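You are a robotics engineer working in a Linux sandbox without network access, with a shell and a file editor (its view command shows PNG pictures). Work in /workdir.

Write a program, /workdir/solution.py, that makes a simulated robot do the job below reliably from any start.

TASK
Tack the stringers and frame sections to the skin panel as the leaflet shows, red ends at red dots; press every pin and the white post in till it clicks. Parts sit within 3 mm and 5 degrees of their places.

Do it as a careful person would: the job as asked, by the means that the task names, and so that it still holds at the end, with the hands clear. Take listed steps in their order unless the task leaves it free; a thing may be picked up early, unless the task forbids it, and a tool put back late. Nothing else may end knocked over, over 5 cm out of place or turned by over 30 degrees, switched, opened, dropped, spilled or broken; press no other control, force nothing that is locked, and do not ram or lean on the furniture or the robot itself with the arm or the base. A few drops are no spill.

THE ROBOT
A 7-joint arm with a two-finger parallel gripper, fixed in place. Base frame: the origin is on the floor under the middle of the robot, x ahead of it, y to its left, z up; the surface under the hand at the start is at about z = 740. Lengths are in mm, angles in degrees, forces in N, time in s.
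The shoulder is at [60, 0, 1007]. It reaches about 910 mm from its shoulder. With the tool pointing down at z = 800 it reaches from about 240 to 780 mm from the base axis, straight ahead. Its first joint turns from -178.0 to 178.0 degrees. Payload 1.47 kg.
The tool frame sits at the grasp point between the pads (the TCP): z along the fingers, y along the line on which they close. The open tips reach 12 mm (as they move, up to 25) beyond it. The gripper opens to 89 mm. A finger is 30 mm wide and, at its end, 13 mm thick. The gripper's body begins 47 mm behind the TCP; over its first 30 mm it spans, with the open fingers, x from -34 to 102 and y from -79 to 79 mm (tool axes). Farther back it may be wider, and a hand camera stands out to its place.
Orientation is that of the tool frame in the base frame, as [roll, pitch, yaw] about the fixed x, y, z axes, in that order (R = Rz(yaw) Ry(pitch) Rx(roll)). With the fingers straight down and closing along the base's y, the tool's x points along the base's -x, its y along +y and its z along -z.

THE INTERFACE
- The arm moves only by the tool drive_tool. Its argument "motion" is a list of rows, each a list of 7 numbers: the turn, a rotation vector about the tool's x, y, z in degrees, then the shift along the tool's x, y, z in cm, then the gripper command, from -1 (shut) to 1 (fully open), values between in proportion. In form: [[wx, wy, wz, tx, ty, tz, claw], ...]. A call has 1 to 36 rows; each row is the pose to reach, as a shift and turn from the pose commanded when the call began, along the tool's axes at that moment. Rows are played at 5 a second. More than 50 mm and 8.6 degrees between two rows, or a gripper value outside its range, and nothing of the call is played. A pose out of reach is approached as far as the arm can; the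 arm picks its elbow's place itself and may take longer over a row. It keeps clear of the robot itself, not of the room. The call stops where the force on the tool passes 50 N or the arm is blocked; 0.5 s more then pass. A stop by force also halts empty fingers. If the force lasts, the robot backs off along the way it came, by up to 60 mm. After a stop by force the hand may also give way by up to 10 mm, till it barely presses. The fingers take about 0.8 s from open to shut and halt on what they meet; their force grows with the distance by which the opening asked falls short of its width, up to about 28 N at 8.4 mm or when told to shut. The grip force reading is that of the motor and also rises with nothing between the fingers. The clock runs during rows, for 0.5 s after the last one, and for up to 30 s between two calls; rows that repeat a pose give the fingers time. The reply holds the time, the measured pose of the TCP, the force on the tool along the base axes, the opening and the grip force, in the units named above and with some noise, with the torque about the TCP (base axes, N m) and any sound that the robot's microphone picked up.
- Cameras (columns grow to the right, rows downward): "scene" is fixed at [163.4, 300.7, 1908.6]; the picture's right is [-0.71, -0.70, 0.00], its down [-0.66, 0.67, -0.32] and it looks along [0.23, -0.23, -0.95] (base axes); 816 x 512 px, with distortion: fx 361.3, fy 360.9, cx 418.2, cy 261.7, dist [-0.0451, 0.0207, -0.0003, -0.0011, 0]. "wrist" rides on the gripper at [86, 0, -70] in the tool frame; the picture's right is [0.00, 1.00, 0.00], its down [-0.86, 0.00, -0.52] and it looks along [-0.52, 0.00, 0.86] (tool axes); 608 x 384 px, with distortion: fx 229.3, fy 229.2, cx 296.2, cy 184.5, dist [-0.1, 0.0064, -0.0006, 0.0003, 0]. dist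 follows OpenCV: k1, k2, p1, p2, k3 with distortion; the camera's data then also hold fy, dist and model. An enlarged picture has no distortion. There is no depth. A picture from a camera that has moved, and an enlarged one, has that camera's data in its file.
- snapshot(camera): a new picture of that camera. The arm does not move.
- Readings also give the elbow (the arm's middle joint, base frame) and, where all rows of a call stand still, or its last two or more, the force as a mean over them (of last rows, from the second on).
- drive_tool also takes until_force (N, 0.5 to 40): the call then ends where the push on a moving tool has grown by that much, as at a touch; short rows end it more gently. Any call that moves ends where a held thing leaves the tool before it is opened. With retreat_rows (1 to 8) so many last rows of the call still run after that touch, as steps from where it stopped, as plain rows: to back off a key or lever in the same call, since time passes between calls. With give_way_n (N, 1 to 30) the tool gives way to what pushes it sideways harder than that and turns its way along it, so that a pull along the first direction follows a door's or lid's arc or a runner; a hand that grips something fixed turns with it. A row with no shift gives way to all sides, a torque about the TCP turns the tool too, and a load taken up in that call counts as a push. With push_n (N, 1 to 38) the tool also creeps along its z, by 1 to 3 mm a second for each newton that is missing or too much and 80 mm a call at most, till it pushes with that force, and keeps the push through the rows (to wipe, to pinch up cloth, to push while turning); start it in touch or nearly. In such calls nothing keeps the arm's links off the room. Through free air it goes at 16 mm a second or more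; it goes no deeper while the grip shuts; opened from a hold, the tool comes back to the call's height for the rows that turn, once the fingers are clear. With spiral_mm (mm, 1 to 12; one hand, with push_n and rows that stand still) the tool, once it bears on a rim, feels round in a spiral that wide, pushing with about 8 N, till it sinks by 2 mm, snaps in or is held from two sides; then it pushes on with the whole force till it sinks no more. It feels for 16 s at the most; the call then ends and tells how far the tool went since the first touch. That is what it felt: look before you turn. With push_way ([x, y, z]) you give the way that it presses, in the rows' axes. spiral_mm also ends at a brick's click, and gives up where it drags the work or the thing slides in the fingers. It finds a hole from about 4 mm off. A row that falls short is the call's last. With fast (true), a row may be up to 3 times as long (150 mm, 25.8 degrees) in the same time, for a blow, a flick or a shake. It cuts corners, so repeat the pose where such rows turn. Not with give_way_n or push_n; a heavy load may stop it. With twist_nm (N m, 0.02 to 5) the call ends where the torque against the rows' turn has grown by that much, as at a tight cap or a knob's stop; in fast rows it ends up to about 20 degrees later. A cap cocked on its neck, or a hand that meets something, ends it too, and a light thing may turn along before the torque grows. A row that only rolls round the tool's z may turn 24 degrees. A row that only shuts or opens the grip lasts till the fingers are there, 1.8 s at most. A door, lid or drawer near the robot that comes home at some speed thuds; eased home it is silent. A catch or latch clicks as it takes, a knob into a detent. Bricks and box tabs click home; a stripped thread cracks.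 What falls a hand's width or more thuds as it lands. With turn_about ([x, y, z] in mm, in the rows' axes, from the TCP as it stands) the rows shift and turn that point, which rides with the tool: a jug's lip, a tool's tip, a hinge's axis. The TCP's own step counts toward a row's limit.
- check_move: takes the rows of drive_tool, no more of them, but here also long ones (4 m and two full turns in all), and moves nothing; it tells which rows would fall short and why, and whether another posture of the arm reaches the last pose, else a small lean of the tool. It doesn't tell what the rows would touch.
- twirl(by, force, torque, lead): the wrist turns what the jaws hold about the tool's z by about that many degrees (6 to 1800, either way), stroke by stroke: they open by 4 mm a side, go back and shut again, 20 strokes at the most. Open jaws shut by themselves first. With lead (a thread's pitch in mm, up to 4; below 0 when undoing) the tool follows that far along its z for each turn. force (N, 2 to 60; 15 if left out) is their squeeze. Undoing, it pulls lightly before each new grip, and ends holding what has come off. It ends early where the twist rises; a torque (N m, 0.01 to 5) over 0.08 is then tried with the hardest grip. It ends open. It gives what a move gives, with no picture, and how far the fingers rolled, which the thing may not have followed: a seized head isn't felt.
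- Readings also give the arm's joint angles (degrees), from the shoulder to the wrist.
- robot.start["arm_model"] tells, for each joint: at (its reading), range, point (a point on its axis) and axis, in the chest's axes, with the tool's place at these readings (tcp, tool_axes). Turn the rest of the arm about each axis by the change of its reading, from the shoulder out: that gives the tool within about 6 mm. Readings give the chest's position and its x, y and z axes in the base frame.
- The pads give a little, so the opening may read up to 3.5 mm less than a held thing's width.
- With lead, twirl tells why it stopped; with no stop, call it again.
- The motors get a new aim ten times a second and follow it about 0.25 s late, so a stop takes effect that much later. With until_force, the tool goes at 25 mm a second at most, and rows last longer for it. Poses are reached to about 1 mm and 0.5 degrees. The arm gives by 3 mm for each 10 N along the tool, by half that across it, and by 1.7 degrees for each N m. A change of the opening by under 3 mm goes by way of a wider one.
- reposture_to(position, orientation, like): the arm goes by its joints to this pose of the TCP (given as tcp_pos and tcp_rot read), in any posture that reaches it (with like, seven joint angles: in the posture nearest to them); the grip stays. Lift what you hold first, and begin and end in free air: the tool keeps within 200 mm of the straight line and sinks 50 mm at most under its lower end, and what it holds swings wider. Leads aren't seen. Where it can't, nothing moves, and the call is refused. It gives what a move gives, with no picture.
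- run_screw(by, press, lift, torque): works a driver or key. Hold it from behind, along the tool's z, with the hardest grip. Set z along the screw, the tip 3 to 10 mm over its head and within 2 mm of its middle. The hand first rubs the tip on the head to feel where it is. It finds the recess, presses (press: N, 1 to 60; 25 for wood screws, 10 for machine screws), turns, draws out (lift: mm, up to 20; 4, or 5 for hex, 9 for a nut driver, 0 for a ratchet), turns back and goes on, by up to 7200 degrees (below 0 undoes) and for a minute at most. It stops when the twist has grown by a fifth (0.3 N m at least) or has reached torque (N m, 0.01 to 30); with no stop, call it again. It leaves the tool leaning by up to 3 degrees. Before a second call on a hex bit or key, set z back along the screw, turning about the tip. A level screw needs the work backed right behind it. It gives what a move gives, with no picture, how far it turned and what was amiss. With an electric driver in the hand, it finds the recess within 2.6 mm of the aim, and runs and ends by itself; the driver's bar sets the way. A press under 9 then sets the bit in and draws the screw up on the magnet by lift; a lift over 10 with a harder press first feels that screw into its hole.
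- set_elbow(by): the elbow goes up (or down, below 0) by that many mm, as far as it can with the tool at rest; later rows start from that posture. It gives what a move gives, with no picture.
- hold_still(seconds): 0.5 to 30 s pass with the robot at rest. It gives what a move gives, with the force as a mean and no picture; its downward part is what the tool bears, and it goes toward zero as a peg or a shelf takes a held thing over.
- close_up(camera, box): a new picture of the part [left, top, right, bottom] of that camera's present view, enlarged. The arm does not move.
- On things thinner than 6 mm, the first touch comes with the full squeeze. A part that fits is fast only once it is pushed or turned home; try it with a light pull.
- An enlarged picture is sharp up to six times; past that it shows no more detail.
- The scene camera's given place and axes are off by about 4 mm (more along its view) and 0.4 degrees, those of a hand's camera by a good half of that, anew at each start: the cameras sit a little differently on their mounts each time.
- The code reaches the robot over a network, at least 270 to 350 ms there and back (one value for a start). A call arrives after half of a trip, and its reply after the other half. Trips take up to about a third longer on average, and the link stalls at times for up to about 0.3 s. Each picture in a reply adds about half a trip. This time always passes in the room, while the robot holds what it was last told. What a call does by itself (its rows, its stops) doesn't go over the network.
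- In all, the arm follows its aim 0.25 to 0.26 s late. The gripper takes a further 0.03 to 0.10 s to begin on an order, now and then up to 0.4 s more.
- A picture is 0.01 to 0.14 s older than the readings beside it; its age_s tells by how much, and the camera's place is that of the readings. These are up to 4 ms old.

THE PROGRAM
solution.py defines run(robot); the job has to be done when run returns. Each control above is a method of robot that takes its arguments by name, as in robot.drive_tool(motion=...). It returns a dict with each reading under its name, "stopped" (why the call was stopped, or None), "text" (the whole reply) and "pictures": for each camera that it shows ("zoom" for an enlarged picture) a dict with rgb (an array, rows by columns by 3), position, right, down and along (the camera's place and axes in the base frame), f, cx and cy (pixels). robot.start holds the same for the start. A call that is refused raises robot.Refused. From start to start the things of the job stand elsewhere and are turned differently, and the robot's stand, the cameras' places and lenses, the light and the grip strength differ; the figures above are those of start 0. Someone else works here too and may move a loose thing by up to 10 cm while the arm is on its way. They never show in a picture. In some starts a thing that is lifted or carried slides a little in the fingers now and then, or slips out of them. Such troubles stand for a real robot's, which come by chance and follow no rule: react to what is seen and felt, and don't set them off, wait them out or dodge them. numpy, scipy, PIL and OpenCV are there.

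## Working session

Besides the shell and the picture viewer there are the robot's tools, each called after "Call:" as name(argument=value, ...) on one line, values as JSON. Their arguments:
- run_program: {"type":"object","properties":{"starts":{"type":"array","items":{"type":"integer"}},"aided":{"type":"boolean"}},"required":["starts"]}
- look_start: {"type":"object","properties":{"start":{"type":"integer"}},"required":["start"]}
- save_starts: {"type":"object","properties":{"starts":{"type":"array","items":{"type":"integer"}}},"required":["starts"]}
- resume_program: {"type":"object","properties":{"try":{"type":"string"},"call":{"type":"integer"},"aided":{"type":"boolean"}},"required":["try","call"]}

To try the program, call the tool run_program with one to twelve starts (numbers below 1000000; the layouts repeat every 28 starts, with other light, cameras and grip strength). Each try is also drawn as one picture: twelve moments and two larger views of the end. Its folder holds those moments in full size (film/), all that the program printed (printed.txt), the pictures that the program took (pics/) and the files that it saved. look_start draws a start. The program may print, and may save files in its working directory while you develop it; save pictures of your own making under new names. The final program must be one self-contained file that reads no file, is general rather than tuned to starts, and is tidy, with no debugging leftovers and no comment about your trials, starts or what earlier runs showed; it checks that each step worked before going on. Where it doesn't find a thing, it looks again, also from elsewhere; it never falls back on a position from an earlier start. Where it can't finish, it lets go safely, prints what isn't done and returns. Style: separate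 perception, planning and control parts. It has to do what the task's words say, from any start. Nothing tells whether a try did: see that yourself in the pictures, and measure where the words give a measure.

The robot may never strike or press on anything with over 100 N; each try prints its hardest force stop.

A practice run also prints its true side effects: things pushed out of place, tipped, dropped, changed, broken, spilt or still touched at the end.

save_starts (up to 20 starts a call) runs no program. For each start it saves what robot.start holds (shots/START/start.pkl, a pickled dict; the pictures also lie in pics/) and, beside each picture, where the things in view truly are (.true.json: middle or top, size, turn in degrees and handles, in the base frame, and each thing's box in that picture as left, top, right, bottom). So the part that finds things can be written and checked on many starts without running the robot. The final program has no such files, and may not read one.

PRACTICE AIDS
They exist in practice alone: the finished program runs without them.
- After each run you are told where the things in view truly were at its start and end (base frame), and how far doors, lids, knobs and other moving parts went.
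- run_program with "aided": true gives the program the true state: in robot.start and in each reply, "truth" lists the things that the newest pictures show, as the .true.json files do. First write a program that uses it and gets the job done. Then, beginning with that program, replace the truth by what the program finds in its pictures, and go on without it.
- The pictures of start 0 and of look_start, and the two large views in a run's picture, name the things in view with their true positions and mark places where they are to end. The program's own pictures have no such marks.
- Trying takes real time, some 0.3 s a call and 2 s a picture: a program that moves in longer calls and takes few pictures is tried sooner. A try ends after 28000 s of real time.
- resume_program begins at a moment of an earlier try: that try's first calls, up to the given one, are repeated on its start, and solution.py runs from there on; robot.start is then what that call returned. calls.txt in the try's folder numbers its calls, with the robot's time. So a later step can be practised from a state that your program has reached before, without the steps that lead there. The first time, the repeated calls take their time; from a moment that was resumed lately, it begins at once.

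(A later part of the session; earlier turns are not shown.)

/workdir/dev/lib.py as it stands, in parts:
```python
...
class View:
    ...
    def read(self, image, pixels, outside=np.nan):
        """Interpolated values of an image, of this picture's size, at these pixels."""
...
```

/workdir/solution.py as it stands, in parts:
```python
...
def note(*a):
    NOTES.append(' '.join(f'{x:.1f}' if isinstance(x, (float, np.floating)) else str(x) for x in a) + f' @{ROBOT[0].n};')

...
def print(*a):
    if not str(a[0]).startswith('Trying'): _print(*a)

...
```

View /workdir/pics/a.png

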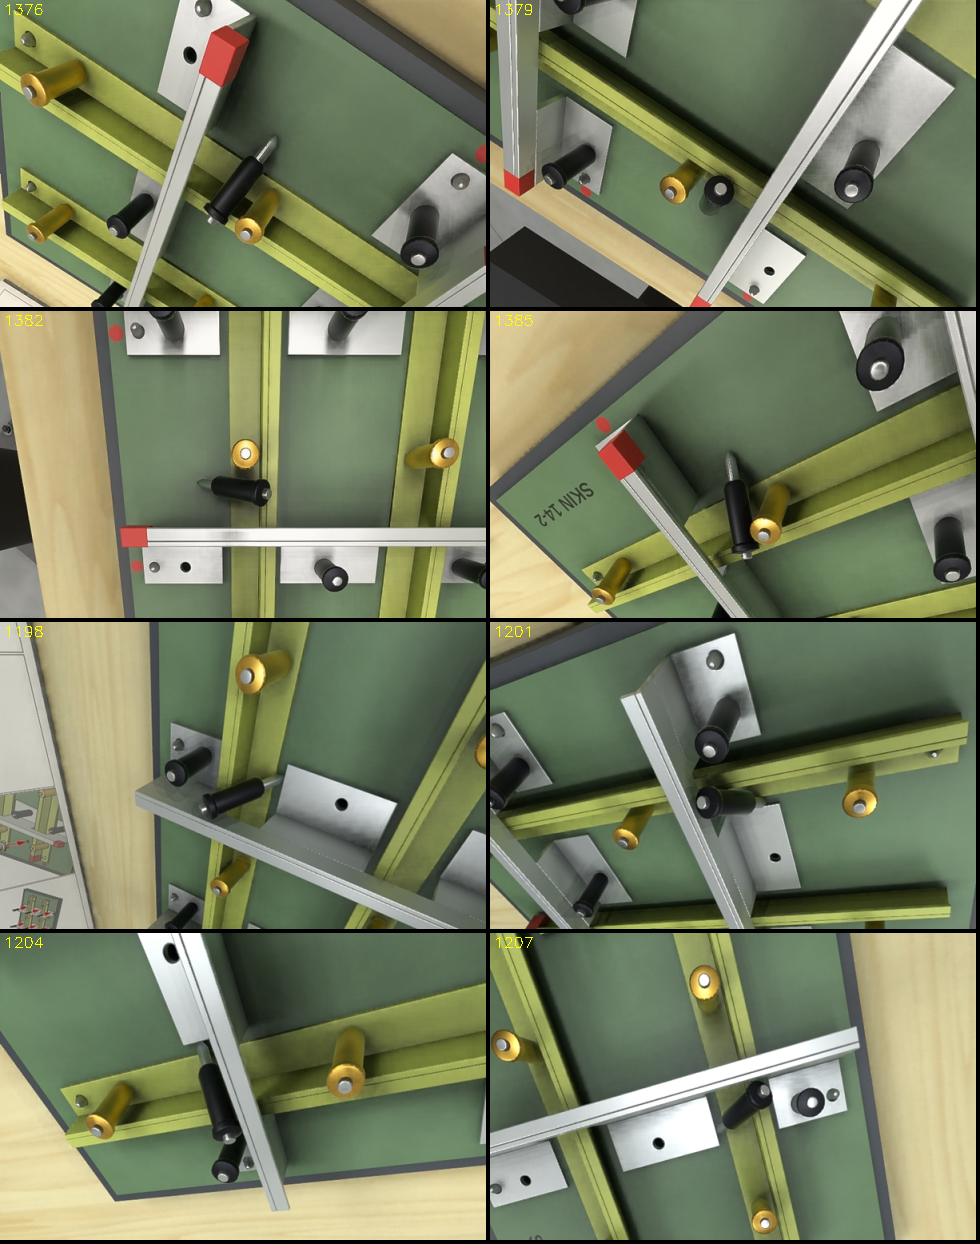

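```bash
cd /workdir; cat src/50_grasps.py src/57_shoving.py
```

```text
# ======================================================================================
# Planning: how to take hold of a part and where to bring the hand with it
# ======================================================================================

HOVER = 55.0
ENTRY = 17.0
RELEASE_PLAY = 7.0
STEEPEST_ROLL = 50 * DEG


@dataclass(eq=False)
class Hold:
    """A way to hold a part: its pose in the tool frame and its width between the pads."""
    part: Pose
    width: float
    cost: float = 0.0

    def tool(self, pose):
        """Where the tool is when the part has this pose."""
        return pose @ self.part.inverse()


@dataclass
class Visit:
    """A pose that the tool goes down to, and the posture at the hover above it."""
    pose: Pose
    posture: np.ndarray
    opening: float
    cost: float
    shortfall: float = 0.0


def entry(pose):
    """Where the last, gentle move to a pose starts: back up along the faces of the pads."""
    across = pose.R[:, 1]
    return pose.shifted(ENTRY * unit(UP - across * across[2]))


def hover_over(pose):
    return entry(pose).raised(HOVER - ENTRY)


def hold_by_corner(R, corner, width, cost):
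    """The hold with tool axes R and the fingers' lowest corner at a point, in part axes."""
    side = -np.sign(R[2, 0]) if abs(R[2, 0]) > 1e-6 else 0.0
    lowest = R @ [side * FINGER_HALF_WIDTH, 0, finger_reach(width)]
    return Hold(Pose(corner - lowest, R).inverse(), width, cost)


def corner_depth(kind, station):
    """How far under a lying pin's axis a finger's corner can go."""
    middle, axis = kind.lying(np.zeros(3), np.array([1.0, 0.0, 0.0]))
    return (middle + station * axis)[2] - FLOOR_ROOM - 0.1


def setting_holds(kind):
    """Holds from behind, with the head's ring well within the pads and the point ahead."""
    holds = []
    for slant, station, cost in ((58, 10, 0.0), (62, 11, 0.2), (53, 8.5, 0.3)):
        station += kind.head
        holds.append(hold_by_corner(attitude(0, slant * DEG),
                                    [station, 0, -corner_depth(kind, station)],
                                    2 * kind.radius, cost))
    return holds


def straight_hold(kind):
    """The hold from straight behind, for a pin that stands."""
    return hold_by_corner(attitude(0, np.pi / 2), [kind.head + 21, 0, -FINGER_HALF_WIDTH],
                          2 * kind.radius, 0.0)


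def end_hold(kind, facing, tilt, shift, above):
    """A hold on a lying pin by its two ends; `shift` is across it, `above` off the surface."""
    corner = shift * heading(facing) - UP * (corner_depth(kind, 0) - above)
    level = hold_by_corner(attitude(facing, tilt * DEG), corner, kind.point - kind.head, 0)
    return Hold(level.part @ Pose(R=rot_y(kind.droop)), level.width,
                1.5 + abs(tilt) / 100 + abs(shift) / 20 + above / 2)


def carrying_holds(kind):
    """Holds that serve to lay a pin down elsewhere: from the side, or by its two ends."""
    holds = []
    middle = kind.balance
    for facing, tilt, shift, above in itertools.product(
            (0, np.pi), (0, 20, 40, 58, -20), (0, 7, -7, 13, -13, 19, -19, 25, -25), (0, 3.2)):
        if tilt == 0 or abs(shift) < 15:
            depth = corner_depth(kind, middle + shift + 15 * (tilt == 0)) - above
            cost = abs(tilt) / 100 + abs(shift) / 20 + above / 2 + (abs(shift) > 20)
            holds.append(hold_by_corner(attitude(facing, tilt * DEG), [middle + shift, 0, -depth],
                                        2 * kind.radius, cost))
    return holds + [end_hold(kind, facing, tilt, shift, above)
                    for facing, above in itertools.product((np.pi / 2, -np.pi / 2), (0, 3.2))
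                    for tilt, shift in ((0, 0), (0, 7), (0, -7), (0, 11), (0, -11), (20, -3),
                                        (-20, 3), (35, -1), (50, 0), (60, 1))]


@functools.cache
def nipping_holds(kind):
    """Holds with any edge or corner of the pads on any stretch of a pin's thick part."""
    holds, width = [], 2 * kind.radius
    stations = np.arange(kind.head + 0.5, kind.shoulder - 3)
    side, tip = FINGER_HALF_WIDTH - 3.5, finger_reach(width) - 3.5
    marks = ([(x, 0, tip) for x in np.linspace(-side, side, 5)]
             + [(x, 0, tip - back) for x in (-side, side) for back in (7, 14)])
    for slant, mark, station in itertools.product(np.arange(0, 360, 15) * DEG, marks, stations[2::6]):
        R = attitude(0, slant)
        part = Pose([station, 0, 0] - R @ mark, R).inverse()
        x, _, z = part(stations[:, None] * [1, 0, 0]).T
        held = stations[(abs(x) < side + 2) & (z < tip + 2)]
        if z.min() > tip - 35:
            holds.append(Hold(part, width, 2 + 12 / len(held) + abs(held.mean() - kind.balance) / 20))
    return holds


def rolled(hold, angle):
    """The same hold on a pin, from farther round its axis."""
    return Hold(hold.part @ Pose(R=turn([angle, 0, 0])), hold.width, hold.cost)


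class GraspPlanner(Planner):
    """Plans the visits that take a thing up and set it down."""

    PLAY = (12, 8, 5)

    def __init__(self, kinematics, bench, thing):
        super().__init__(kinematics, bench.obstacles(without=[thing]))
        self.bench, self.thing = bench, thing

    def room(self, pose, gaps):
        """Clearance of the hand on its way to a pose and back, with the fingers at these gaps."""
        fingers = pose(np.vstack([finger_points(gap) for gap in gaps]))
        if fingers[:, 2].min() < self.obstacles.floor + FLOOR_ROOM / 2:
            return -1.0
        shifts = [height * UP for height in (0, 8, ENTRY, 32, HOVER)]
        if abs(pose.R[2, 1]) > 0.05:
            way = entry(pose).p - pose.p
            shifts += [way / 2, way, way + 15 * UP]
        hand, room = pose(HAND_POINTS), np.inf
        for shift in shifts:
            room = min(room, self.obstacles.distance(fingers + shift, 8, floor=False).min(),
                       self.obstacles.distance(hand + shift, 12).min() - 4)
            if room < LEAST_ROOM:
                break
        return room

    def thing_free(self, pose, way, slack=0.4):
        """Whether the thing can go some way from a pose, and get no deeper into anything."""
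        steps = np.linspace(0, 1, int(np.linalg.norm(way) / 2) + 2)[:, None, None]
        room = self.obstacles.distance(pose(self.thing.kind.hull) + steps * way, 2, floor=False).min(1)
        return room.min() > min(room[0], 0) - slack

    def visit(self, pose, width, openings, near=None):
        """The visit to a pose with the first opening that leaves the most room, or None."""
        room, opening = -np.inf, None
        for option in openings:
            found = self.room(pose, (width, option))
            if found > room + 0.5:
                room, opening = found, option
            if room > 3.5 or found < -6:
                break
        if room < LEAST_ROOM:
            return None
        q, cost = self.posture(hover_over(pose), near, [entry(pose), pose], 0.1)
        if q is None:
            return None
        return Visit(pose, q, opening, cost + 0.25 * max(0.0, 5 - room)
                     + 0.05 * (openings[0] - opening))

    def tried_before(self, pose):
        """The cost of a tool pose in which the fingers have failed already."""
        return sum(4 * (np.linalg.norm(shift) < 8 and np.linalg.norm(twist) < 15 * DEG)
                   for shift, twist in map(pose.offset, self.bench.failed_grips))

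    def taking(self, hold, near=None):
        """The visit that takes the thing up in this hold, or None."""
        pose = hold.tool(self.thing.pose)
        if pose.R[2, 2] > -0.3 or abs(pose.R[2, 1]) > np.sin(STEEPEST_ROLL):
            return None
        visit = self.visit(pose, hold.width, [hold.width + more for more in self.PLAY], near)
        if visit is not None:
            visit.cost += self.tried_before(pose) + 2 * pose.R[2, 1] ** 2
        return visit

    def ways_round(self, hold):
        return [hold]

    def best_taking(self, holds, near=None, extra=lambda hold: 0.0):
        """The best (hold, visit); `extra` gives the cost of what is to follow in a hold."""
        best, least = (None, None), np.inf
        for hold in sorted(holds, key=lambda hold: hold.cost):
            if hold.cost + 0.8 > least:
                break
            for way in self.ways_round(hold):
                visit = self.taking(way, near)
                if visit is not None and hold.cost + visit.cost < least:
                    cost = hold.cost + visit.cost + extra(hold)
                    if cost < least:
                        best, least = (way, visit), cost
        return best

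    def placing(self, hold, pose, near=None):
        """The visit that sets the held thing down in a pose, or None."""
        return self.visit(hold.tool(pose), hold.width,
                          [hold.width + RELEASE_PLAY + more for more in (4, 0)], near)

    def bench_spots(self, step):
        return level_grid(self.bench.panel, (-120, 200), (-600, 600), step, BENCH_Z).reshape(-1, 3)

    @staticmethod
    def awkwardness(spots, near):
        """The cost of spots that are far from a point, or at an unhandy distance from the arm."""
        return (np.linalg.norm(spots - near, axis=1) / 400
                + abs(np.linalg.norm(spots[:, :2], axis=1) - 540) / 100)


class PinPlanner(GraspPlanner):
    """Plans the way of a pin or the post into a hole."""

    def ways_round(self, hold):
        """The hold from each side of the pin's axis that could be free, upright ones first."""
        if self.bench.lies_flat(self.thing):
            return [hold]
        return [rolled(hold, angle * DEG) for angle in sorted(np.arange(-180, 180, 15), key=abs)]

    def nipping(self, near):
        """The best (hold, visit) by whatever part of the pin sticks out of a tight spot."""
        holds, options = nipping_holds(self.thing.kind), []
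        gap = holds[0].width + min(self.PLAY)
        tip = finger_reach(gap)
        finger = shell((-FINGER_HALF_WIDTH, FINGER_HALF_WIDTH), (gap / 2, gap / 2 + 13), (tip - 30, tip), 8)
        fingers = np.array([hold.part.local(np.vstack([finger, finger * [1, -1, 1]])) for hold in holds])
        axes = np.array([hold.part.R.T for hold in holds])
        for angle in np.arange(0, 360, 15) * DEG:
            pose = self.thing.pose @ Pose(R=rot_x(-angle))
            _, level, down = (pose.R @ axes)[:, 2].T
            for i in np.nonzero((down < -0.5) & (abs(level) < np.sin(STEEPEST_ROLL)))[0]:
                room = self.obstacles.distance(pose(fingers[i]), 4).min()
                if room > LEAST_ROOM:
                    options.append((holds[i].cost + down[i] - room / 2, rolled(holds[i], angle)))
        for _, hold in sorted(options, key=lambda option: option[0])[:400]:
            visit = self.taking(hold, near)
            if visit is not None and visit.cost < 4:
                return hold, visit
        return None, None

    def setting(self, hold, place, near=None):
        """The best visit that puts the held pin into a hole, most of the way."""
        visits = []
        for angle in np.arange(0, 360, 10) * DEG:
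            for shortfall in (3.5, 6.0):
                pose = rolled(hold, angle).tool(place.raised(shortfall))
                visit = self.visit(pose, hold.width, [hold.width + RELEASE_PLAY], near)
                if visit is not None:
                    visit.shortfall, visit.cost = shortfall, visit.cost + 0.15 * shortfall
                    visits.append(visit)
                    break
        return min(visits, key=lambda visit: visit.cost, default=None)

    def pressing(self, place, near=None):
        """The visit that brings the shut fingertips down on the head of a pin that is home."""
        head = place([self.thing.kind.head, 0, 0]) + finger_reach(0) * UP
        ahead = bearing(self.bench.panel.axis)
        visits = [self.visit(Pose(head, attitude(ahead + quarter * np.pi / 2)), 0, [0], near)
                  for quarter in range(4)]
        return min(filter(None, visits), key=lambda visit: visit.cost, default=None)

    def free_rack_places(self, near):
        """The empty holes of the racks for this kind of pin, the handiest first."""
        places = [self.bench.panel @ place for place in self.thing.kind.rack_places]
        spots = np.array([place.p for place in places])
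        free = self.obstacles.distance(spots + 10 * UP) > 15
        return [places[i] for i in np.argsort(self.awkwardness(spots, near)) if free[i]]

    def laying(self, hold, near):
        """(pin pose, visit) that lays the held pin down where it can be taken to be set."""
        kind = self.thing.kind
        usual, spots = setting_holds(kind)[0], self.bench_spots(20)
        room = self.obstacles.distance(spots + 6 * UP, 75, floor=False)
        order = np.argsort(self.awkwardness(spots, self.kin.tool(near).p) - room / 25)
        hand = hold.part.local([15, 0, -100])
        level = rolled(hold, np.arctan2(-hand[1], hand[2]))
        for pitch, spot, swing in itertools.product(
                np.radians((0, 25, -25, 50, -50)), spots[order[room[order] > 38]][:60:3],
                np.radians((0, 30, -30, 60, -60, 90, -90))):
            pose = pose_along(*kind.lying(spot, heading(bearing(spot) + swing)))
            later = self.visit(usual.tool(pose), usual.width, [usual.width + 20])
            if later is None or later.cost > 2.5:
                continue
            leaning = pose @ Pose(R=rot_y(pitch))
            sunk = max(0.0, self.bench.top - Thing(kind, leaning).corners[:, 2].min()) * bool(pitch)
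            for drop, angle in itertools.product((0.3, 2, 5), (0, 15, -15, 30, -30)):
                visit = self.placing(rolled(level, angle * DEG), leaning.raised(sunk + drop), near)
                if visit is not None and visit.cost < 4:
                    return pose, visit
        return None, None


@dataclass
class Leg:
    """One carry of a pin: into a hole (`goal`), or else to a handier spot on the bench."""
    hold: Hold
    taking: Visit
    goal: Pose
    carries: int


class PinRoutes:
    """Chooses the next carry that brings a pin nearer to one hole of the work.

    A lying pin can only be taken aslant. Where the hole leaves no room for that, the pin is
    first stood in a rack, and taken from there with the hand straight above it.
    """

    def __init__(self, kinematics, bench, kind, place):
        self.kin, self.bench, self.place = kinematics, bench, place
        self.aslant, self.straight = setting_holds(kind), straight_hold(kind)
        self.carrying = carrying_holds(kind)
        self.costs = {}

    def setting_cost(self, planner, goal, hold):
        """The cost of setting a pin in a hold, kept for as long as nothing moves near the goal."""
        near = [tuple(thing.pose.p.round()) for thing in self.bench.loose()
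                if thing is not planner.thing and np.linalg.norm(thing.pose.p - goal.p) < 100]
        key = (hold, *goal.p, *near)
        if key not in self.costs:
            visit = planner.setting(hold, goal)
            self.costs[key] = visit.cost if visit else np.inf
        return self.costs[key]

    def next_leg(self, pin, near):
        planner = PinPlanner(self.kin, self.bench, pin)
        if not planner.thing_free(pin.pose, 45 * UP):
            return None

        def leg(holds, goal, carries):
            setting_cost = functools.partial(self.setting_cost, planner, goal)
            if all(setting_cost(hold) == np.inf for hold in holds):
                return None
            hold, visit = planner.best_taking(holds, near, setting_cost)
            return Leg(hold, visit, goal, carries) if hold and visit.cost < 4 else None

        found = leg(self.aslant + [self.straight], self.place, 1)
        if found is None and self.setting_cost(planner, self.place, self.aslant[0]) == np.inf:
            racks = planner.free_rack_places(self.place.p)[:3]
            found = next(filter(None, (leg(self.aslant, goal, 2) for goal in racks)), None)
        if found is None:
            hold, visit = planner.best_taking(self.carrying, near)
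            if (hold is None or visit.cost > 4) and not self.bench.lies_flat(pin):
                hold, visit = planner.nipping(near)
            found = hold and Leg(hold, visit, None, 3)
        return found
@dataclass
class Shove:
    """A short move of a thing over the surface, by the tool's `stroke` from a visit.

    It is dragged by a fingertip on top; or else pinched, if the visit has an opening, or
    pushed from behind by the shut fingers.
    """
    visit: Visit
    stroke: np.ndarray
    result: Pose
    on_top: bool = False


class ShovePlanner(GraspPlanner):
    """Plans how to get a thing out of a spot that is too tight for any hold."""

    def __init__(self, kinematics, bench, thing):
        super().__init__(kinematics, bench, thing)
        kind = thing.kind
        self.rolls = isinstance(kind, PinKind)
        self.freeing = {}
        if self.rolls:
            stations = np.arange(kind.head + 1, kind.shoulder - 3, 3)
            self.ridge = (thing.pose(stations[:, None] * [1, 0, 0])
                          + np.interp(stations, *np.array(kind.outline).T)[:, None] * UP)
            self.holds = [hold for hold in carrying_holds(kind)
                          if hold.part.R[2, 2] < -0.99 and hold.cost < 2.1]
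            askew = wrap(4 * (bearing(bench.panel.axis) - bearing(thing.pose.axis))) / 4
            askew *= abs(askew) < 12 * DEG
            self.pinches = sorted(carrying_holds(kind), key=lambda hold: hold.cost) + [
                end_hold(kind, askew + facing, 0, side * shift, above)
                for shift in (7, 11, 13, 15, 16, 17, 18, 19) for side in (1, -1)
                for facing in (np.pi / 2, -np.pi / 2) for above in (0, 3.2)]
        else:
            corner = max(kind.section[::-1], key=lambda corner: round(thing.pose(corner)[2]))
            self.ridge = thing.pose(corner + np.arange(-15, 21, 5)[:, None] * [1, 0, 0])
            self.holds = bar_holds(kind) if thing.upright else salvage_holds(kind)
            self.pinches = []

    def frees(self, shift):
        """Whether the thing could be taken up after a shift."""
        key = tuple(np.round(shift / 3))
        if key not in self.freeing:
            pose = self.thing.pose.shifted(shift)
            self.freeing[key] = self.thing_free(pose, 45 * UP) and any(
                tool.R[2, 2] < -0.65 and self.room(tool, [hold.width + 12]) > 2
                and self.posture(tool)[0] is not None
                for hold in self.holds for tool in [hold.tool(pose)])
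        return self.freeing[key]

    def tips_on_top(self, slip, gap):
        """Tool poses with a fingertip on the ridge that stays on it while it slips under it.

        Shut fingers make one broad tip; of open ones, a single finger is used.
        """
        options, half = [], np.array([FINGER_HALF_WIDTH, 6.5 if gap else 13])
        tip = [0, gap / 2 + 6.5 * bool(gap), finger_reach(gap)]
        for along, quarter in itertools.product((self.bench.panel, self.thing.pose), range(4)):
            R = attitude(bearing(along.axis) + quarter * np.pi / 2)
            middles = level_grid(Pose(self.ridge.mean(0), R), (-30, 30), (-30, 30), 2).reshape(-1, 3)
            inside = [(half - abs((ridge - middles[:, None]) @ R)[..., :2]).min(-1)
                      for ridge in (self.ridge, self.ridge + slip)]
            margin = np.sort(np.minimum(*inside), 1)[:, -3]
            middles[:, 2] = np.where(inside[0] > -2, self.ridge[:, 2], 0).max(1)
            rim = shell(*np.c_[-half, half], (0, 0), 4) @ R.T
            useful = np.nonzero(margin > -1.5)[0]
            room = np.min([self.obstacles.distance(middles[useful, None] + rim + height * UP, 6)
                           for height in (0, 7, 25)], (0, 2)) if len(useful) else []
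            options += [(min(margin[i], 6) + min(space, 3), Pose(middles[i] - R @ tip, R))
                        for i, space in zip(useful, room) if space > LEAST_ROOM]
        return [pose for _, pose in sorted(options, key=lambda option: -option[0])]

    def rakes(self, way):
        """Poses of the shut fingers just behind the thing; they may lean the way they push."""
        itself, middle = Obstacles(self.thing.solids, -np.inf), self.ridge.mean(0)
        behind = (np.r_[middle[:2], self.bench.level_under(middle) + 2.5]
                  - np.arange(8, 54, 2)[:, None] * way)
        leans = [(0, 0), *itertools.product((20, 35, 50), (0, 25, -25))]
        for (tilt, aside), quarter in itertools.product(leans, range(4)):
            toward = bearing(way) + aside * DEG
            R = turn(tilt * DEG * heading(toward + np.pi / 2)) @ attitude(toward + quarter * np.pi / 2)
            fingers = finger_points(0) @ R.T
            tips = (finger_reach(0) * R[:, 2])[:2]
            places = behind - [*tips, fingers[:, 2].min()]
            free = itself.distance(places[:, None] + fingers[fingers[:, 2] < 20], 4).min(1) > 2.5
            if free.any():
                yield Pose(places[free.argmax()], R)

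    def slides(self, start, lengths):
        """The free level shifts of these lengths, from a shifted pose, the shortest first."""
        pose = self.thing.pose.shifted(start + 1.8 * UP)
        ways = heading(bearing(self.bench.panel.axis) + np.arange(16) * np.pi / 8)
        if not self.rolls and self.thing.upright:
            ways = ways[ways @ pose.R[:, 1] <= 0]
        for length in lengths:
            ways = [way for way in ways if self.thing_free(pose, length * way, 1.0)]
            yield from (length * way for way in ways)

    def shifts(self):
        """Shifts to try, the best first.

        They free the thing, or go part of the way, or lead to where a second one frees it.
        Failing that, any shift is better than none.
        """
        slides = list(self.slides(np.zeros(3), (12, 18, 26, 38, 60, 90, 130)))
        yield from filter(self.frees, slides)
        for length, shift in itertools.product((9, 5), list(filter(self.frees, slides))[:6]):
            yield length * unit(shift)
        yield from (first for first in slides[:40] if any(
            self.frees(first + second) for second in self.slides(first, (12, 24, 40))))
        yield from self.slides(np.zeros(3), (8, 16))

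    def shoving(self, near):
        """The best Shove, or None. A pin that is dragged crosswise rolls, at half the pace."""
        def hand_free(start, stroke, gap):
            return all(self.room(start.shifted(t * stroke), [gap]) > LEAST_ROOM for t in (0.3, 0.6, 1))

        def first_visit(starts, stroke, gap):
            for start in starts:
                visit = hand_free(start, stroke, gap) and self.visit(start, gap, [gap], near)
                if visit and visit.cost + self.tried_before(start) < 4:
                    return visit
            return None

        pinches = [visit for visit in (self.taking(hold, near) for hold in self.pinches)
                   if visit and visit.cost < 4]
        across = unit(np.cross(UP, self.thing.pose.axis))
        for shift in self.shifts():
            result = self.thing.pose.shifted(shift)
            for visit in pinches:
                if hand_free(visit.pose, shift, visit.opening):
                    return Shove(visit, shift, result)
            stroke = shift + 3 * unit(shift)
            visit = first_visit(self.rakes(unit(shift)), stroke, 0)
            if visit:
                return Shove(visit, stroke, result)
            stroke = shift + self.rolls * across * (shift @ across)
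            for gap in (0, 36, 76):
                visit = first_visit(self.tips_on_top(shift - stroke, gap)[:300:5], stroke, gap)
                if visit:
                    return Shove(visit, stroke, result, on_top=True)
        return None
```

```bash
cd /workdir; cat src/70_lookout.py src/60_arm.py src/45_paths.py
```

```text
# ======================================================================================
# Control: carrying the camera about to find things
# ======================================================================================

SURVEY_TILES = [(-85, -490), (195, -490), (195, -230), (-85, -230), (-60, 0), (130, 0),
                (-85, 230), (195, 230), (195, 490), (-85, 490)]


class Missing(Trouble):
    """A thing is not where it was thought to be."""

    def __init__(self, thing, what="is not where it was seen"):
        super().__init__(f"a {thing.kind.name} {what}")
        self.thing = thing


class Lookout:
    """Takes the hand camera to where it sees what is asked for."""

    def __init__(self, arm, bench):
        self.arm, self.bench = arm, bench
        self.camera = HandCamera(arm)
        self.surveys = 0

    def planner(self):
        return Planner(self.arm.kin, self.bench.obstacles())

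    def can_face(self, target, distance, toward=UP, facings=None):
        """Bring the camera to a distance from a target, about in the direction `toward`.

        Returns whether there is a place to look from.
        """
        planner = self.planner()
        return any(self.arm.travel(planner, pose, q) for farther in (0, 50, 120)
                   for pose, q in planner.viewpoints(self.camera.mount, target, distance + farther,
                                                     self.arm.joints, toward, facings)[:4])

    def face(self, *view):
        if not self.can_face(*view):
            raise Trouble("no place to look from")

    def around(self, target, radius):
        return self.camera.shoot(target + radius * heading(np.arange(8) * np.pi / 4))

    def in_hand(self, hold):
        """A picture of the pin between the fingers."""
        room = box((-36, 36), (-12, 12), (-12, 12))
        return self.camera.shoot(room.at(self.arm.pose @ hold.part).corners())

    def locate_panel(self):
        """Find the panel from above, then measure it and the camera's mounting together."""
        level = NOMINAL_BENCH_HEIGHT - BENCH_Z
        patch = green_patch([View(p) for p in self.arm.robot.start["pictures"].values()], level)
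        guesses = [] if patch is None else [patch.mean(0)]
        guesses += list(450 * heading(np.radians([0, 50, -50, 100, -100])) + level * UP)
        for guess in guesses:
            for _ in range(2):
                self.face(guess, 400)
                view = self.around(guess, 420)
                self.bench.panel = find_panel(view, level)
                if self.bench.panel and self._measure_panel():
                    return
                self.bench.panel = None
                patch = green_patch([view], level)
                if patch is None:
                    break
                guess = patch.mean(0)
        raise Trouble("the skin panel is not found")

    def _measure_panel(self):
        panel, views = self.bench.panel, []
        ahead = bearing(panel.axis)
        for x, y, toward, facing in ((0, 70, (0, 0, 1), 0), (0, 55, (0, 0.7, 1), 90),
                                     (0, 0, (0.6, 0, 1), 0), (0, -55, (0, -0.7, 1), -90),
                                     (0, -70, (0, 0, 1), 0)):
            target = panel([x, y, 0])
            self.face(target, 225, panel.R @ unit(toward),
                      ahead + (facing + np.array([0, 25, -25])) * DEG)
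            views.append(self.around(target, 105))
        try:
            panel, _, _ = calibrate(views, panel, 9)
            self.bench.panel, self.camera.correction, error = calibrate(views, panel, 7)
        except Trouble:
            return False
        return error < 0.5

    def survey(self):
        """Look over the whole bench, each time from other angles, and note every loose part."""
        panel, views = self.bench.panel, []
        toward = panel.R @ unit(UP + 0.35 * (self.surveys > 0) * heading(2.1 * self.surveys))
        self.surveys += 1
        for x, y in SURVEY_TILES:
            if self.can_face(panel([x, y, BENCH_Z]), 370, toward,
                             bearing(panel.axis) + np.radians([0, 15, -15, 40, -40])):
                views.append(self.camera.shoot(panel(
                    [(x + a, y + b, BENCH_Z) for a in (-140, 140) for b in (-190, 190)])))
        self.bench.forget(*self.bench.loose())
        studies = [Study(view, self.bench) for view in views]
        if self.bench.leaflet is LEAFLET_ZONE:
            self.bench.leaflet = find_leaflet(studies, panel)
        note_bars(studies, self.bench)
        for view in views:
            note_pins(Study(view, self.bench), self.bench)

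    def search(self, point):
        """Look widely round a point, and note what lies there now."""
        self.face(point, 380)
        note_bars([Study(self.around(point, 250), self.bench, self.bench.loose())], self.bench)
        note_pins(Study(self.around(point, 150), self.bench), self.bench)

    def inspect_bar(self, bar):
        """Measure a bar: on its holes if it stands upright, else on its outline from three sides."""
        level, studies = pose_along(bar.pose.p, bar.pose.axis), []
        reach = bar.kind.half_length + 15
        for lean in (-0.5, 0, 0.7):
            self.face(level.p, 270, unit(UP + lean * level.R[:, 1]),
                      bearing(level.axis) + np.radians([90, -90, 60, -60, 120, -120]))
            view = self.camera.shoot(box((-reach, reach), (-45, 45), (-10, 40)).at(level).corners())
            studies.append(Study(view, self.bench, [bar]))
            if len(studies) == 3:
                bar.pose, bar.score = fit_fallen_bar(studies, bar)
            if len(studies) > 1 and bar.pose.R[2, 2] > 0.99:
                pose = fit_upright_bar(studies[:2], self.bench, bar)
                if pose is not None:
                    bar.pose, bar.score = pose, 1.0
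                    return
        if bar.score < 0.55:
            raise Missing(bar)

    def sight_lines(self, pin):
        """Directions to see a pin from: the freest first, then those that differ from them."""
        across = pose_along(pin.pose.p, pin.pose.axis).R[:, 1]
        across *= np.sign(across @ (self.arm.pose.p - pin.pose.p)) or 1
        lean = 0.5 + 0.3 * abs(pin.pose.axis[2])
        angles = bearing(across) + np.radians([0, 180, 90, -90, 45, -135, 135, -45])
        lines = np.vstack([unit(UP + lean * heading(angles)), UP])
        sight = pin_body(pin)[:, None, None] + np.arange(8, 60, 4)[:, None, None] * lines
        blocked = self.bench.obstacles([pin]).distance(sight).min(1) < 3
        cost = blocked.mean(0) + 0.01 * np.arange(len(lines))
        for _ in lines:
            best = lines[cost.argmin()]
            cost[cost.argmin()] = np.inf
            cost += 0.5 * ramp(lines @ best, 0.8, 1)
            yield best

    def inspect_pin(self, pin):
        """Measure a pin from two sides, or from four where it is hard to make out.

        Its neighbours are noted too. Returns it as seen now.
        """
        on_work = self.bench.on_panel(pin)
        showing, others = [], []
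        for toward in self.sight_lines(pin):
            if not self.can_face(pin.pose.p, 200, toward):
                continue
            study = Study(self.around(pin.pose.p, 75), self.bench)
            note_pins(study, self.bench)
            seen = self.bench.nearest(pin.kind, pin.pose.p, 30)
            if seen is None and not on_work:
                raise Missing(pin)
            (others if seen in (None, pin) else showing).append(study)
            pin, studies = seen or pin, others + showing
            if len(studies) == 4 or (len(studies) == 2 and not on_work):
                pin.pose, pin.score = pin_from_sides(studies, self.bench, pin)
                if len(studies) == 4 or pin.score > 0.6:
                    break
        else:
            if not others + showing:
                raise Trouble("no place to look from")
            pin.pose, pin.score = pin_from_sides(others + showing, self.bench, pin)
        if pin.score < (0.3 if on_work else 0.45):
            raise Missing(pin)
        self.bench.things = [thing for thing in self.bench.things if thing.placed
                             or np.linalg.norm(thing.pose.p - pin.pose.p) > 9 + 9 * on_work
                             or thing.kind is not pin.kind] + [pin]
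        return pin

    def confirm(self, thing):
        """From the hover above a thing, check that it is still there and refine its pose."""
        if isinstance(thing.kind, BarKind):
            if not thing.upright:
                return
            study = Study(self.around(thing.pose.p, 60), self.bench, [thing])
            nominal, seen = bar_holes([study], thing.kind, thing.pose, 3).transpose(1, 0, 2)
            if len(seen) and abs(seen - nominal).max() < 1.8:
                thing.pose = thing.pose.nudged([(seen - nominal)[:, 0].mean(), 0, 0, 0, 0, 0])
            elif study.shows(level_grid(thing.pose, (-6, 6), (-5, 5), 5, thing.kind.flange)).all():
                raise Missing(thing)
        else:
            study = Study(self.around(thing.pose.p, 45), self.bench)
            pose, score = pin_nearby(study, self.bench, thing)
            if score < 0.35 or np.linalg.norm(pose.p - thing.pose.p) > 3:
                raise Missing(thing)
            thing.pose = pose
# ======================================================================================
# Control: the arm, the gripper and the hand camera
# ======================================================================================

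class Arm:
    """Moves the robot and keeps track of where it has been told to be."""

    def __init__(self, robot):
        self.robot = robot
        self.kin = Kinematics(robot.start)
        self.reading = robot.start
        self.aim = self.pose
        self.opening = self.gap
        self.heard = ""

    @property
    def pose(self):
        angles = Rotation.from_euler("xyz", self.reading["tcp_rot"], degrees=True)
        return Pose(self.reading["tcp_pos"], angles.as_matrix())

    @property
    def joints(self):
        return np.radians(self.reading["joint angles"])

    @property
    def gap(self):
        return self.reading["finger_gap"]

    def _note(self, reply):
        self.reading = reply
        self.heard += str(reply.get("heard") or "")
        return reply["stopped"]

    def _rows(self, goal, step, opening):
        shift, twist = self.aim.offset(goal)
        count = int(max(np.linalg.norm(shift) / step, np.linalg.norm(twist) / (7 * DEG))) + 1
        count = min(count, 32)
        claw = float(np.clip((opening + 0.3) / 44.4 - 1, -1, 1)) if opening > 0 else -1.0
        return [[*(twist * t / DEG).tolist(), *(shift * t / 10).tolist(), claw]
                for t in np.arange(1, count + 1) / count]

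    def slide(self, goal, step=30.0, opening=None, rest=0, **options):
        """Move the tool straight to a pose. Returns why it stopped early, or None."""
        if opening is not None:
            self.opening = opening
        rows = self._rows(goal, step, self.opening)
        stopped = self._note(self.robot.drive_tool(motion=rows + rows[-1:] * rest, **options))
        if "on the row's line" in str(stopped):
            shift, twist = self.aim.offset(goal)
            share = self.aim.local(self.pose.p) @ shift / max(shift @ shift, 1e-6)
            self.aim = self.aim.nudged(min(share, 1) * np.r_[shift, twist])
        elif stopped or "push_n" in options or "out of reach" in self.reading["text"]:
            self.aim = self.pose
        else:
            self.aim = goal
        return stopped

    def settle(self):
        self._note(self.robot.hold_still(seconds=0.5))

    def grip(self, opening):
        self.slide(self.aim, opening=opening, rest=1)

    def hop(self, q, pose=None):
        """Go by the joints to a posture. Returns False if the robot refuses."""
        pose = pose or self.kin.tool(q)
        try:
            stopped = self._note(self.robot.reposture_to(
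                position=pose.p.tolist(), like=np.degrees(q).tolist(),
                orientation=Rotation.from_matrix(pose.R).as_euler("xyz", degrees=True).tolist()))
        except self.robot.Refused:
            return False
        self.aim = self.pose if stopped else pose
        if stopped:
            raise Trouble(f"a move was stopped: {stopped}")
        return True

    def travel(self, planner, pose, q):
        """Go through free air to a pose and posture. Returns whether the arm got there."""
        path = planner.path(self.joints, q) or []
        refusals = 0
        while path and refusals < 4:
            if abs(path[0] - self.joints).max() > 150 * DEG:
                path.insert(0, (self.joints + path[0]) / 2)
            elif self.hop(path[0], pose if len(path) == 1 else None):
                path.pop(0)
                if not path:
                    return True
            else:
                refusals += 1
                if abs(path[0] - self.joints).max() < 25 * DEG:
                    self.kin.refused.append(path[0])
                    break
                path.insert(0, (self.joints + path[0]) / 2)
        return False


class HandCamera:
    """Takes enlarged pictures with the wrist camera, placed by the tool's own readings."""

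    def __init__(self, arm):
        self.arm = arm
        self.lens = arm.robot.start["pictures"]["wrist"]
        self.mount = arm.pose.inverse() @ View(self.lens).camera
        self.correction = Pose()

    def shoot(self, points):
        """A picture just wide enough for these points."""
        self.arm.settle()
        whole = View(self.lens)
        whole.camera = self.arm.pose @ self.mount
        size = np.array(whole.rgb.shape[1::-1], float)
        seen = np.clip(whole.project(points), 0, size)
        low, high = seen.min(0), seen.max(0)
        half = size / 2 * np.clip(((high - low) / size).max(), 1 / 6, 1)
        middle = np.clip((low + high) / 2, half, size - half)
        corners = np.r_[np.ceil(middle - half), np.floor(middle + half)].astype(int)
        reply = self.arm.robot.close_up(camera="wrist", box=corners.tolist())
        picture = dict(reply["pictures"]["zoom"], position=whole.camera.p)
        return View(picture, self.correction, self.arm.pose, self.arm.gap)


# ======================================================================================
# Planning: postures, paths and viewpoints
# ======================================================================================

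JOINT_EFFORT = np.array([1.0, 1.0, 0.7, 0.7, 0.6, 0.6, 0.45])
FLOOR_ROOM = 0.6
LEAST_ROOM = 1.2


class Bench:
    """What is known of the bench: the panel's pose and every part on it."""

    def __init__(self, panel=None):
        self.panel = panel
        self.leaflet = LEAFLET_ZONE
        self.wood = WOOD_TONE.copy()
        self.things = []
        self.misses = []
        self.failed_grips = []

    @property
    def top(self):
        return self.panel.p[2] + BENCH_Z if self.panel else NOMINAL_BENCH_HEIGHT

    def of(self, kind, placed=None):
        return [t for t in self.things if t.kind is kind and placed in (None, t.placed)]

    def bars(self, placed=None):
        return self.of(STRINGER, placed) + self.of(FRAME, placed)

    def loose(self):
        return [thing for thing in self.things if not thing.placed]

    def lacks(self, kind):
        """How many of a kind are still to be set."""
        return len(kind.places) - len(self.of(kind, placed=True))

    def may_lie(self, thing):
        """Whether a loose thing can be where it seems: only those in work get on the panel."""
        in_work = next(filter(self.lacks, ORDER), None)
        return thing.kind is in_work or not self.on_panel(thing)

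    def on_panel(self, thing):
        return self.level_under(thing.pose.p) > self.top

    def forget(self, *things):
        self.things = [other for other in self.things if other not in things]

    def misses_at(self, thing, since=0):
        """How often a step has failed with a part from the spot where a thing lies."""
        return sum(np.linalg.norm((thing.pose.p - p)[:2]) < 15 for p in self.misses[since:])

    def level_under(self, points):
        """Height of the skin or the bench top, whichever is under each point."""
        on_skin = (abs(self.panel.local(points)[..., :2]) < PANEL_BASE.half[:2]).all(-1)
        return np.where(on_skin, self.panel.p[2], self.top)

    def lies_flat(self, pin):
        p = pin.pose.p
        middle, axis = pin.kind.lying(np.r_[p[:2], self.level_under(p)], pin.pose.axis)
        return np.linalg.norm(middle - p) < 0.3 and np.linalg.norm(axis - pin.pose.axis) < 0.01

    def nearest(self, kind, point, within):
        """The loose thing of a kind that is nearest to a point, or None."""
        def distance(thing):
            return np.linalg.norm(thing.pose.p - point)
        thing = min(self.of(kind, placed=False), key=distance, default=None)
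        return thing if thing and distance(thing) < within else None

    def fixtures(self):
        """The fixed solids; fingertips may come as near to the skin as to the bench top."""
        dowels = [box((x - 3, x + 3), (y - 3, y + 3), (0, 11)) for x, y, _ in DOWELS]
        base = PANEL_BASE.at(Pose((FLOOR_ROOM / 2 - LEAST_ROOM) * UP))
        easel = ([LEAFLET_ZONE] if self.leaflet is LEAFLET_ZONE
                 else [solid.at(self.leaflet.pose) for solid in EASEL])
        solids = [base] + easel + RACKS + SURROUNDINGS + dowels
        return [solid.at(self.panel) for solid in solids]

    def obstacles(self, without=()):
        if self.panel is None:
            unknown = box((-2000, 2000), (-2000, 2000), (0, self.top + 100))
            return Obstacles([unknown], -np.inf)
        loose = [s for thing in self.things if thing not in without for s in thing.solids]
        return Obstacles(self.fixtures() + loose, self.top)


class Planner:
    """Finds postures and joint paths that keep the arm clear of given obstacles."""

    def __init__(self, kinematics, obstacles, load=None):
        self.kin = kinematics
        self.obstacles = obstacles
        coarse = shell((-15, 15), (-58, 58), (-45, 25), 15)
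        self.outline = np.vstack([HAND_POINTS, coarse] + ([] if load is None else [load]))

    def arm_clear(self, q):
        middles, radii = self.kin.spheres(q)
        room = (self.obstacles.distance(middles, beyond=100) - radii).min(1)
        return (room > 8) & ~self.kin.folded_on_itself(q)

    def hand_room(self, pose):
        return self.obstacles.distance(pose(self.outline)).min()

    def posture(self, pose, near=None, then=(), pull=0.35):
        """The best (posture, cost) at a pose from which straight moves reach `then`."""
        q = self.kin.postures(pose)
        if not len(q):
            return None, np.inf
        cost = self.kin.strain(q)
        if near is not None:
            cost = cost + pull * np.linalg.norm((q - near) * JOINT_EFFORT, axis=1)
        best = np.argsort(cost)[::2][:40]
        q, cost = q[best], cost[best]
        cost[~self.arm_clear(q) | self.kin.doubtful(q)] = np.inf
        last = q
        for later in then:
            options = self.kin.postures(later)
            if not len(options) or cost.min() == np.inf:
                return None, np.inf
            change = abs(last[:, None] - options[None]).max(2)
            last = options[(change + 0.1 * self.kin.strain(options)).argmin(1)]
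            cost = cost + 0.5 * self.kin.strain(last)
            cost[(change.min(1) > 32 * DEG) | ~self.arm_clear(last)] = np.inf
        return (q[cost.argmin()], cost.min()) if cost.min() < np.inf else (None, np.inf)

    def hop_clear(self, a, b):
        """Whether a straight move of the joints is clear and keeps near the tool's line."""
        steps = int(abs((b - a) * JOINT_EFFORT).max() / (4 * DEG)) + 3
        t = np.linspace(0, 1, steps)[:, None]
        q = a + (b - a) * t
        *_, p, R = self.kin.links(q)
        if (np.linalg.norm(p - p[0] - (p[-1] - p[0]) * t, axis=1).max() > 130
                or p[:, 2].min() < min(p[0, 2], p[-1, 2]) - 30
                or p[:, 2].max() > max(p[0, 2], p[-1, 2]) + 60
                or not self.arm_clear(q[1:-1]).all()):
            return False
        room = [self.hand_room(Pose(*place)) for place in zip(p, R)]
        return min(room[1:-1]) >= min(14, room[0] - 1, room[-1] - 1)

    def path(self, a, b, depth=3):
        """Postures that lead from a to b, or None."""
        if self.hop_clear(a, b):
            return [b]
        if depth == 0:
            return None
        middle = (a + b) / 2
        start, end, halfway = self.kin.tool(a), self.kin.tool(b), self.kin.tool(middle)
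        on_line = (start.p + end.p) / 2
        upright = turn_between(halfway.R[:, 2], -UP) @ halfway.R
        attempts = 0
        for lift, R, blend in itertools.product((0, 45, 100, 180), (halfway.R, upright), (0, 1)):
            place = on_line + blend * (halfway.p - on_line) * [1, 1, 0] + lift * UP
            if self.hand_room(Pose(place, R)) < 25:
                continue
            via, _ = self.posture(Pose(place, R), middle, pull=3)
            if via is None or abs(via - middle).max() > 60 * DEG:
                continue
            first = self.path(a, via, depth - 1)
            second = first and self.path(via, b, depth - 1)
            if second:
                return first + second
            attempts += 1
            if attempts > depth:
                break
        return None

    def viewpoints(self, mount, target, distance, near, toward=UP, facings=None, slack=35 * DEG):
        """(pose, posture) pairs, best first, that see a target from about a given direction.

        The target appears somewhat above the picture's middle, clear of the fingers.
        """
        inward = unit((self.kin.shoulder - target) * [1, 1, 0])
        sight = mount.R @ unit([0, -0.3, 1])
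        level = np.arctan2(-sight[0], sight[2])
        found = []
        for give in np.arange(0, slack + 0.01, 12 * DEG):
            back = unit(toward + inward * np.tan(give))
            if self.obstacles.distance(target + back * np.arange(100, distance, 15)[:, None]).min() < 8:
                continue
            for facing in np.arange(12) * 30 * DEG if facings is None else facings:
                R = turn_between(UP, back) @ attitude(facing, level)
                pose = Pose(target + back * distance - R @ mount.p, R)
                q, cost = self.posture(pose, near)
                if q is not None and self.hand_room(pose) > 16:
                    found.append((cost + 2.5 * give, pose, q))
            if len(found) >= 3 and min(f[0] for f in found) < 2.5 * give + 1.2:
                break
        return [f[1:] for f in sorted(found, key=lambda f: f[0])]
```

```bash
cd /workdir; cat > dev/build.sh <<'E'
#!/bin/bash
# build.sh [extra files...]: src/*.py + extras -> solution.py ; without extras the note(...) lines are stripped (final build); also dev/lib.py for offline use
cd /workdir; python3 - "$@" <<'P'
import glob,sys,re
j=lambda fs:'\n\n\n'.join(open(f).read().strip('\n') for f in fs)+'\n'
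S=sorted(glob.glob('src/*.py')); open('dev/lib.py','w').write(j(S)); s=j(S+sys.argv[1:])
if not sys.argv[1:]: s=re.sub(r'(?m)^ *note\(.*\n','',s)
open('solution.py','w').write(s)
P
python3 -m py_compile solution.py && wc -l solution.py; python3 -m pyflakes solution.py 2>/dev/null | head
E
dev/build.sh; grep -n 'note(' solution.py; grep -n -i 'start \|trial\|run 0\|debug\|TODO\|print(' solution.py; awk 'length>105' solution.py | wc -l; awk 'length>100' solution.py | wc -l; python3 - <<'P'
import ast,re
s=open('/workdir/solution.py').read(); t=ast.parse(s)
names=[]
for n in ast.walk(t):
    if isinstance(n,(ast.FunctionDef,ast.ClassDef)): names.append(n.name)
for n in t.body:
    if isinstance(n,ast.Assign):
        for x in ast.walk(n.targets[0]):
            if isinstance(x,ast.Name): names.append(x.id)
print([n for n in set(names) if len(re.findall(r'\b'+n+r'\b',s))<2])
P
```

```text
3068 solution.py
2320:    def _note(self, reply):
2338:        stopped = self._note(self.robot.drive_tool(motion=rows + rows[-1:] * rest, **options))
2350:        self._note(self.robot.hold_still(seconds=0.5))
2359:            stopped = self._note(self.robot.reposture_to(
2238:        pose = self.thing.pose.shifted(start + 1.8 * UP)
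2266:            for start in starts:
2736:            start = visit.pose.raised(touch - 1.5)
2742:            start = arm.aim.raised(0.5)
3038:            print("Trying again:", trouble)
3065:        print("Stopped:", trouble)
3068:    print("Not done: " + ", ".join(job.undone()) if job.undone() else "All parts are set.")
1
22
['WIDEST_GAP', '__matmul__', '__call__']
```

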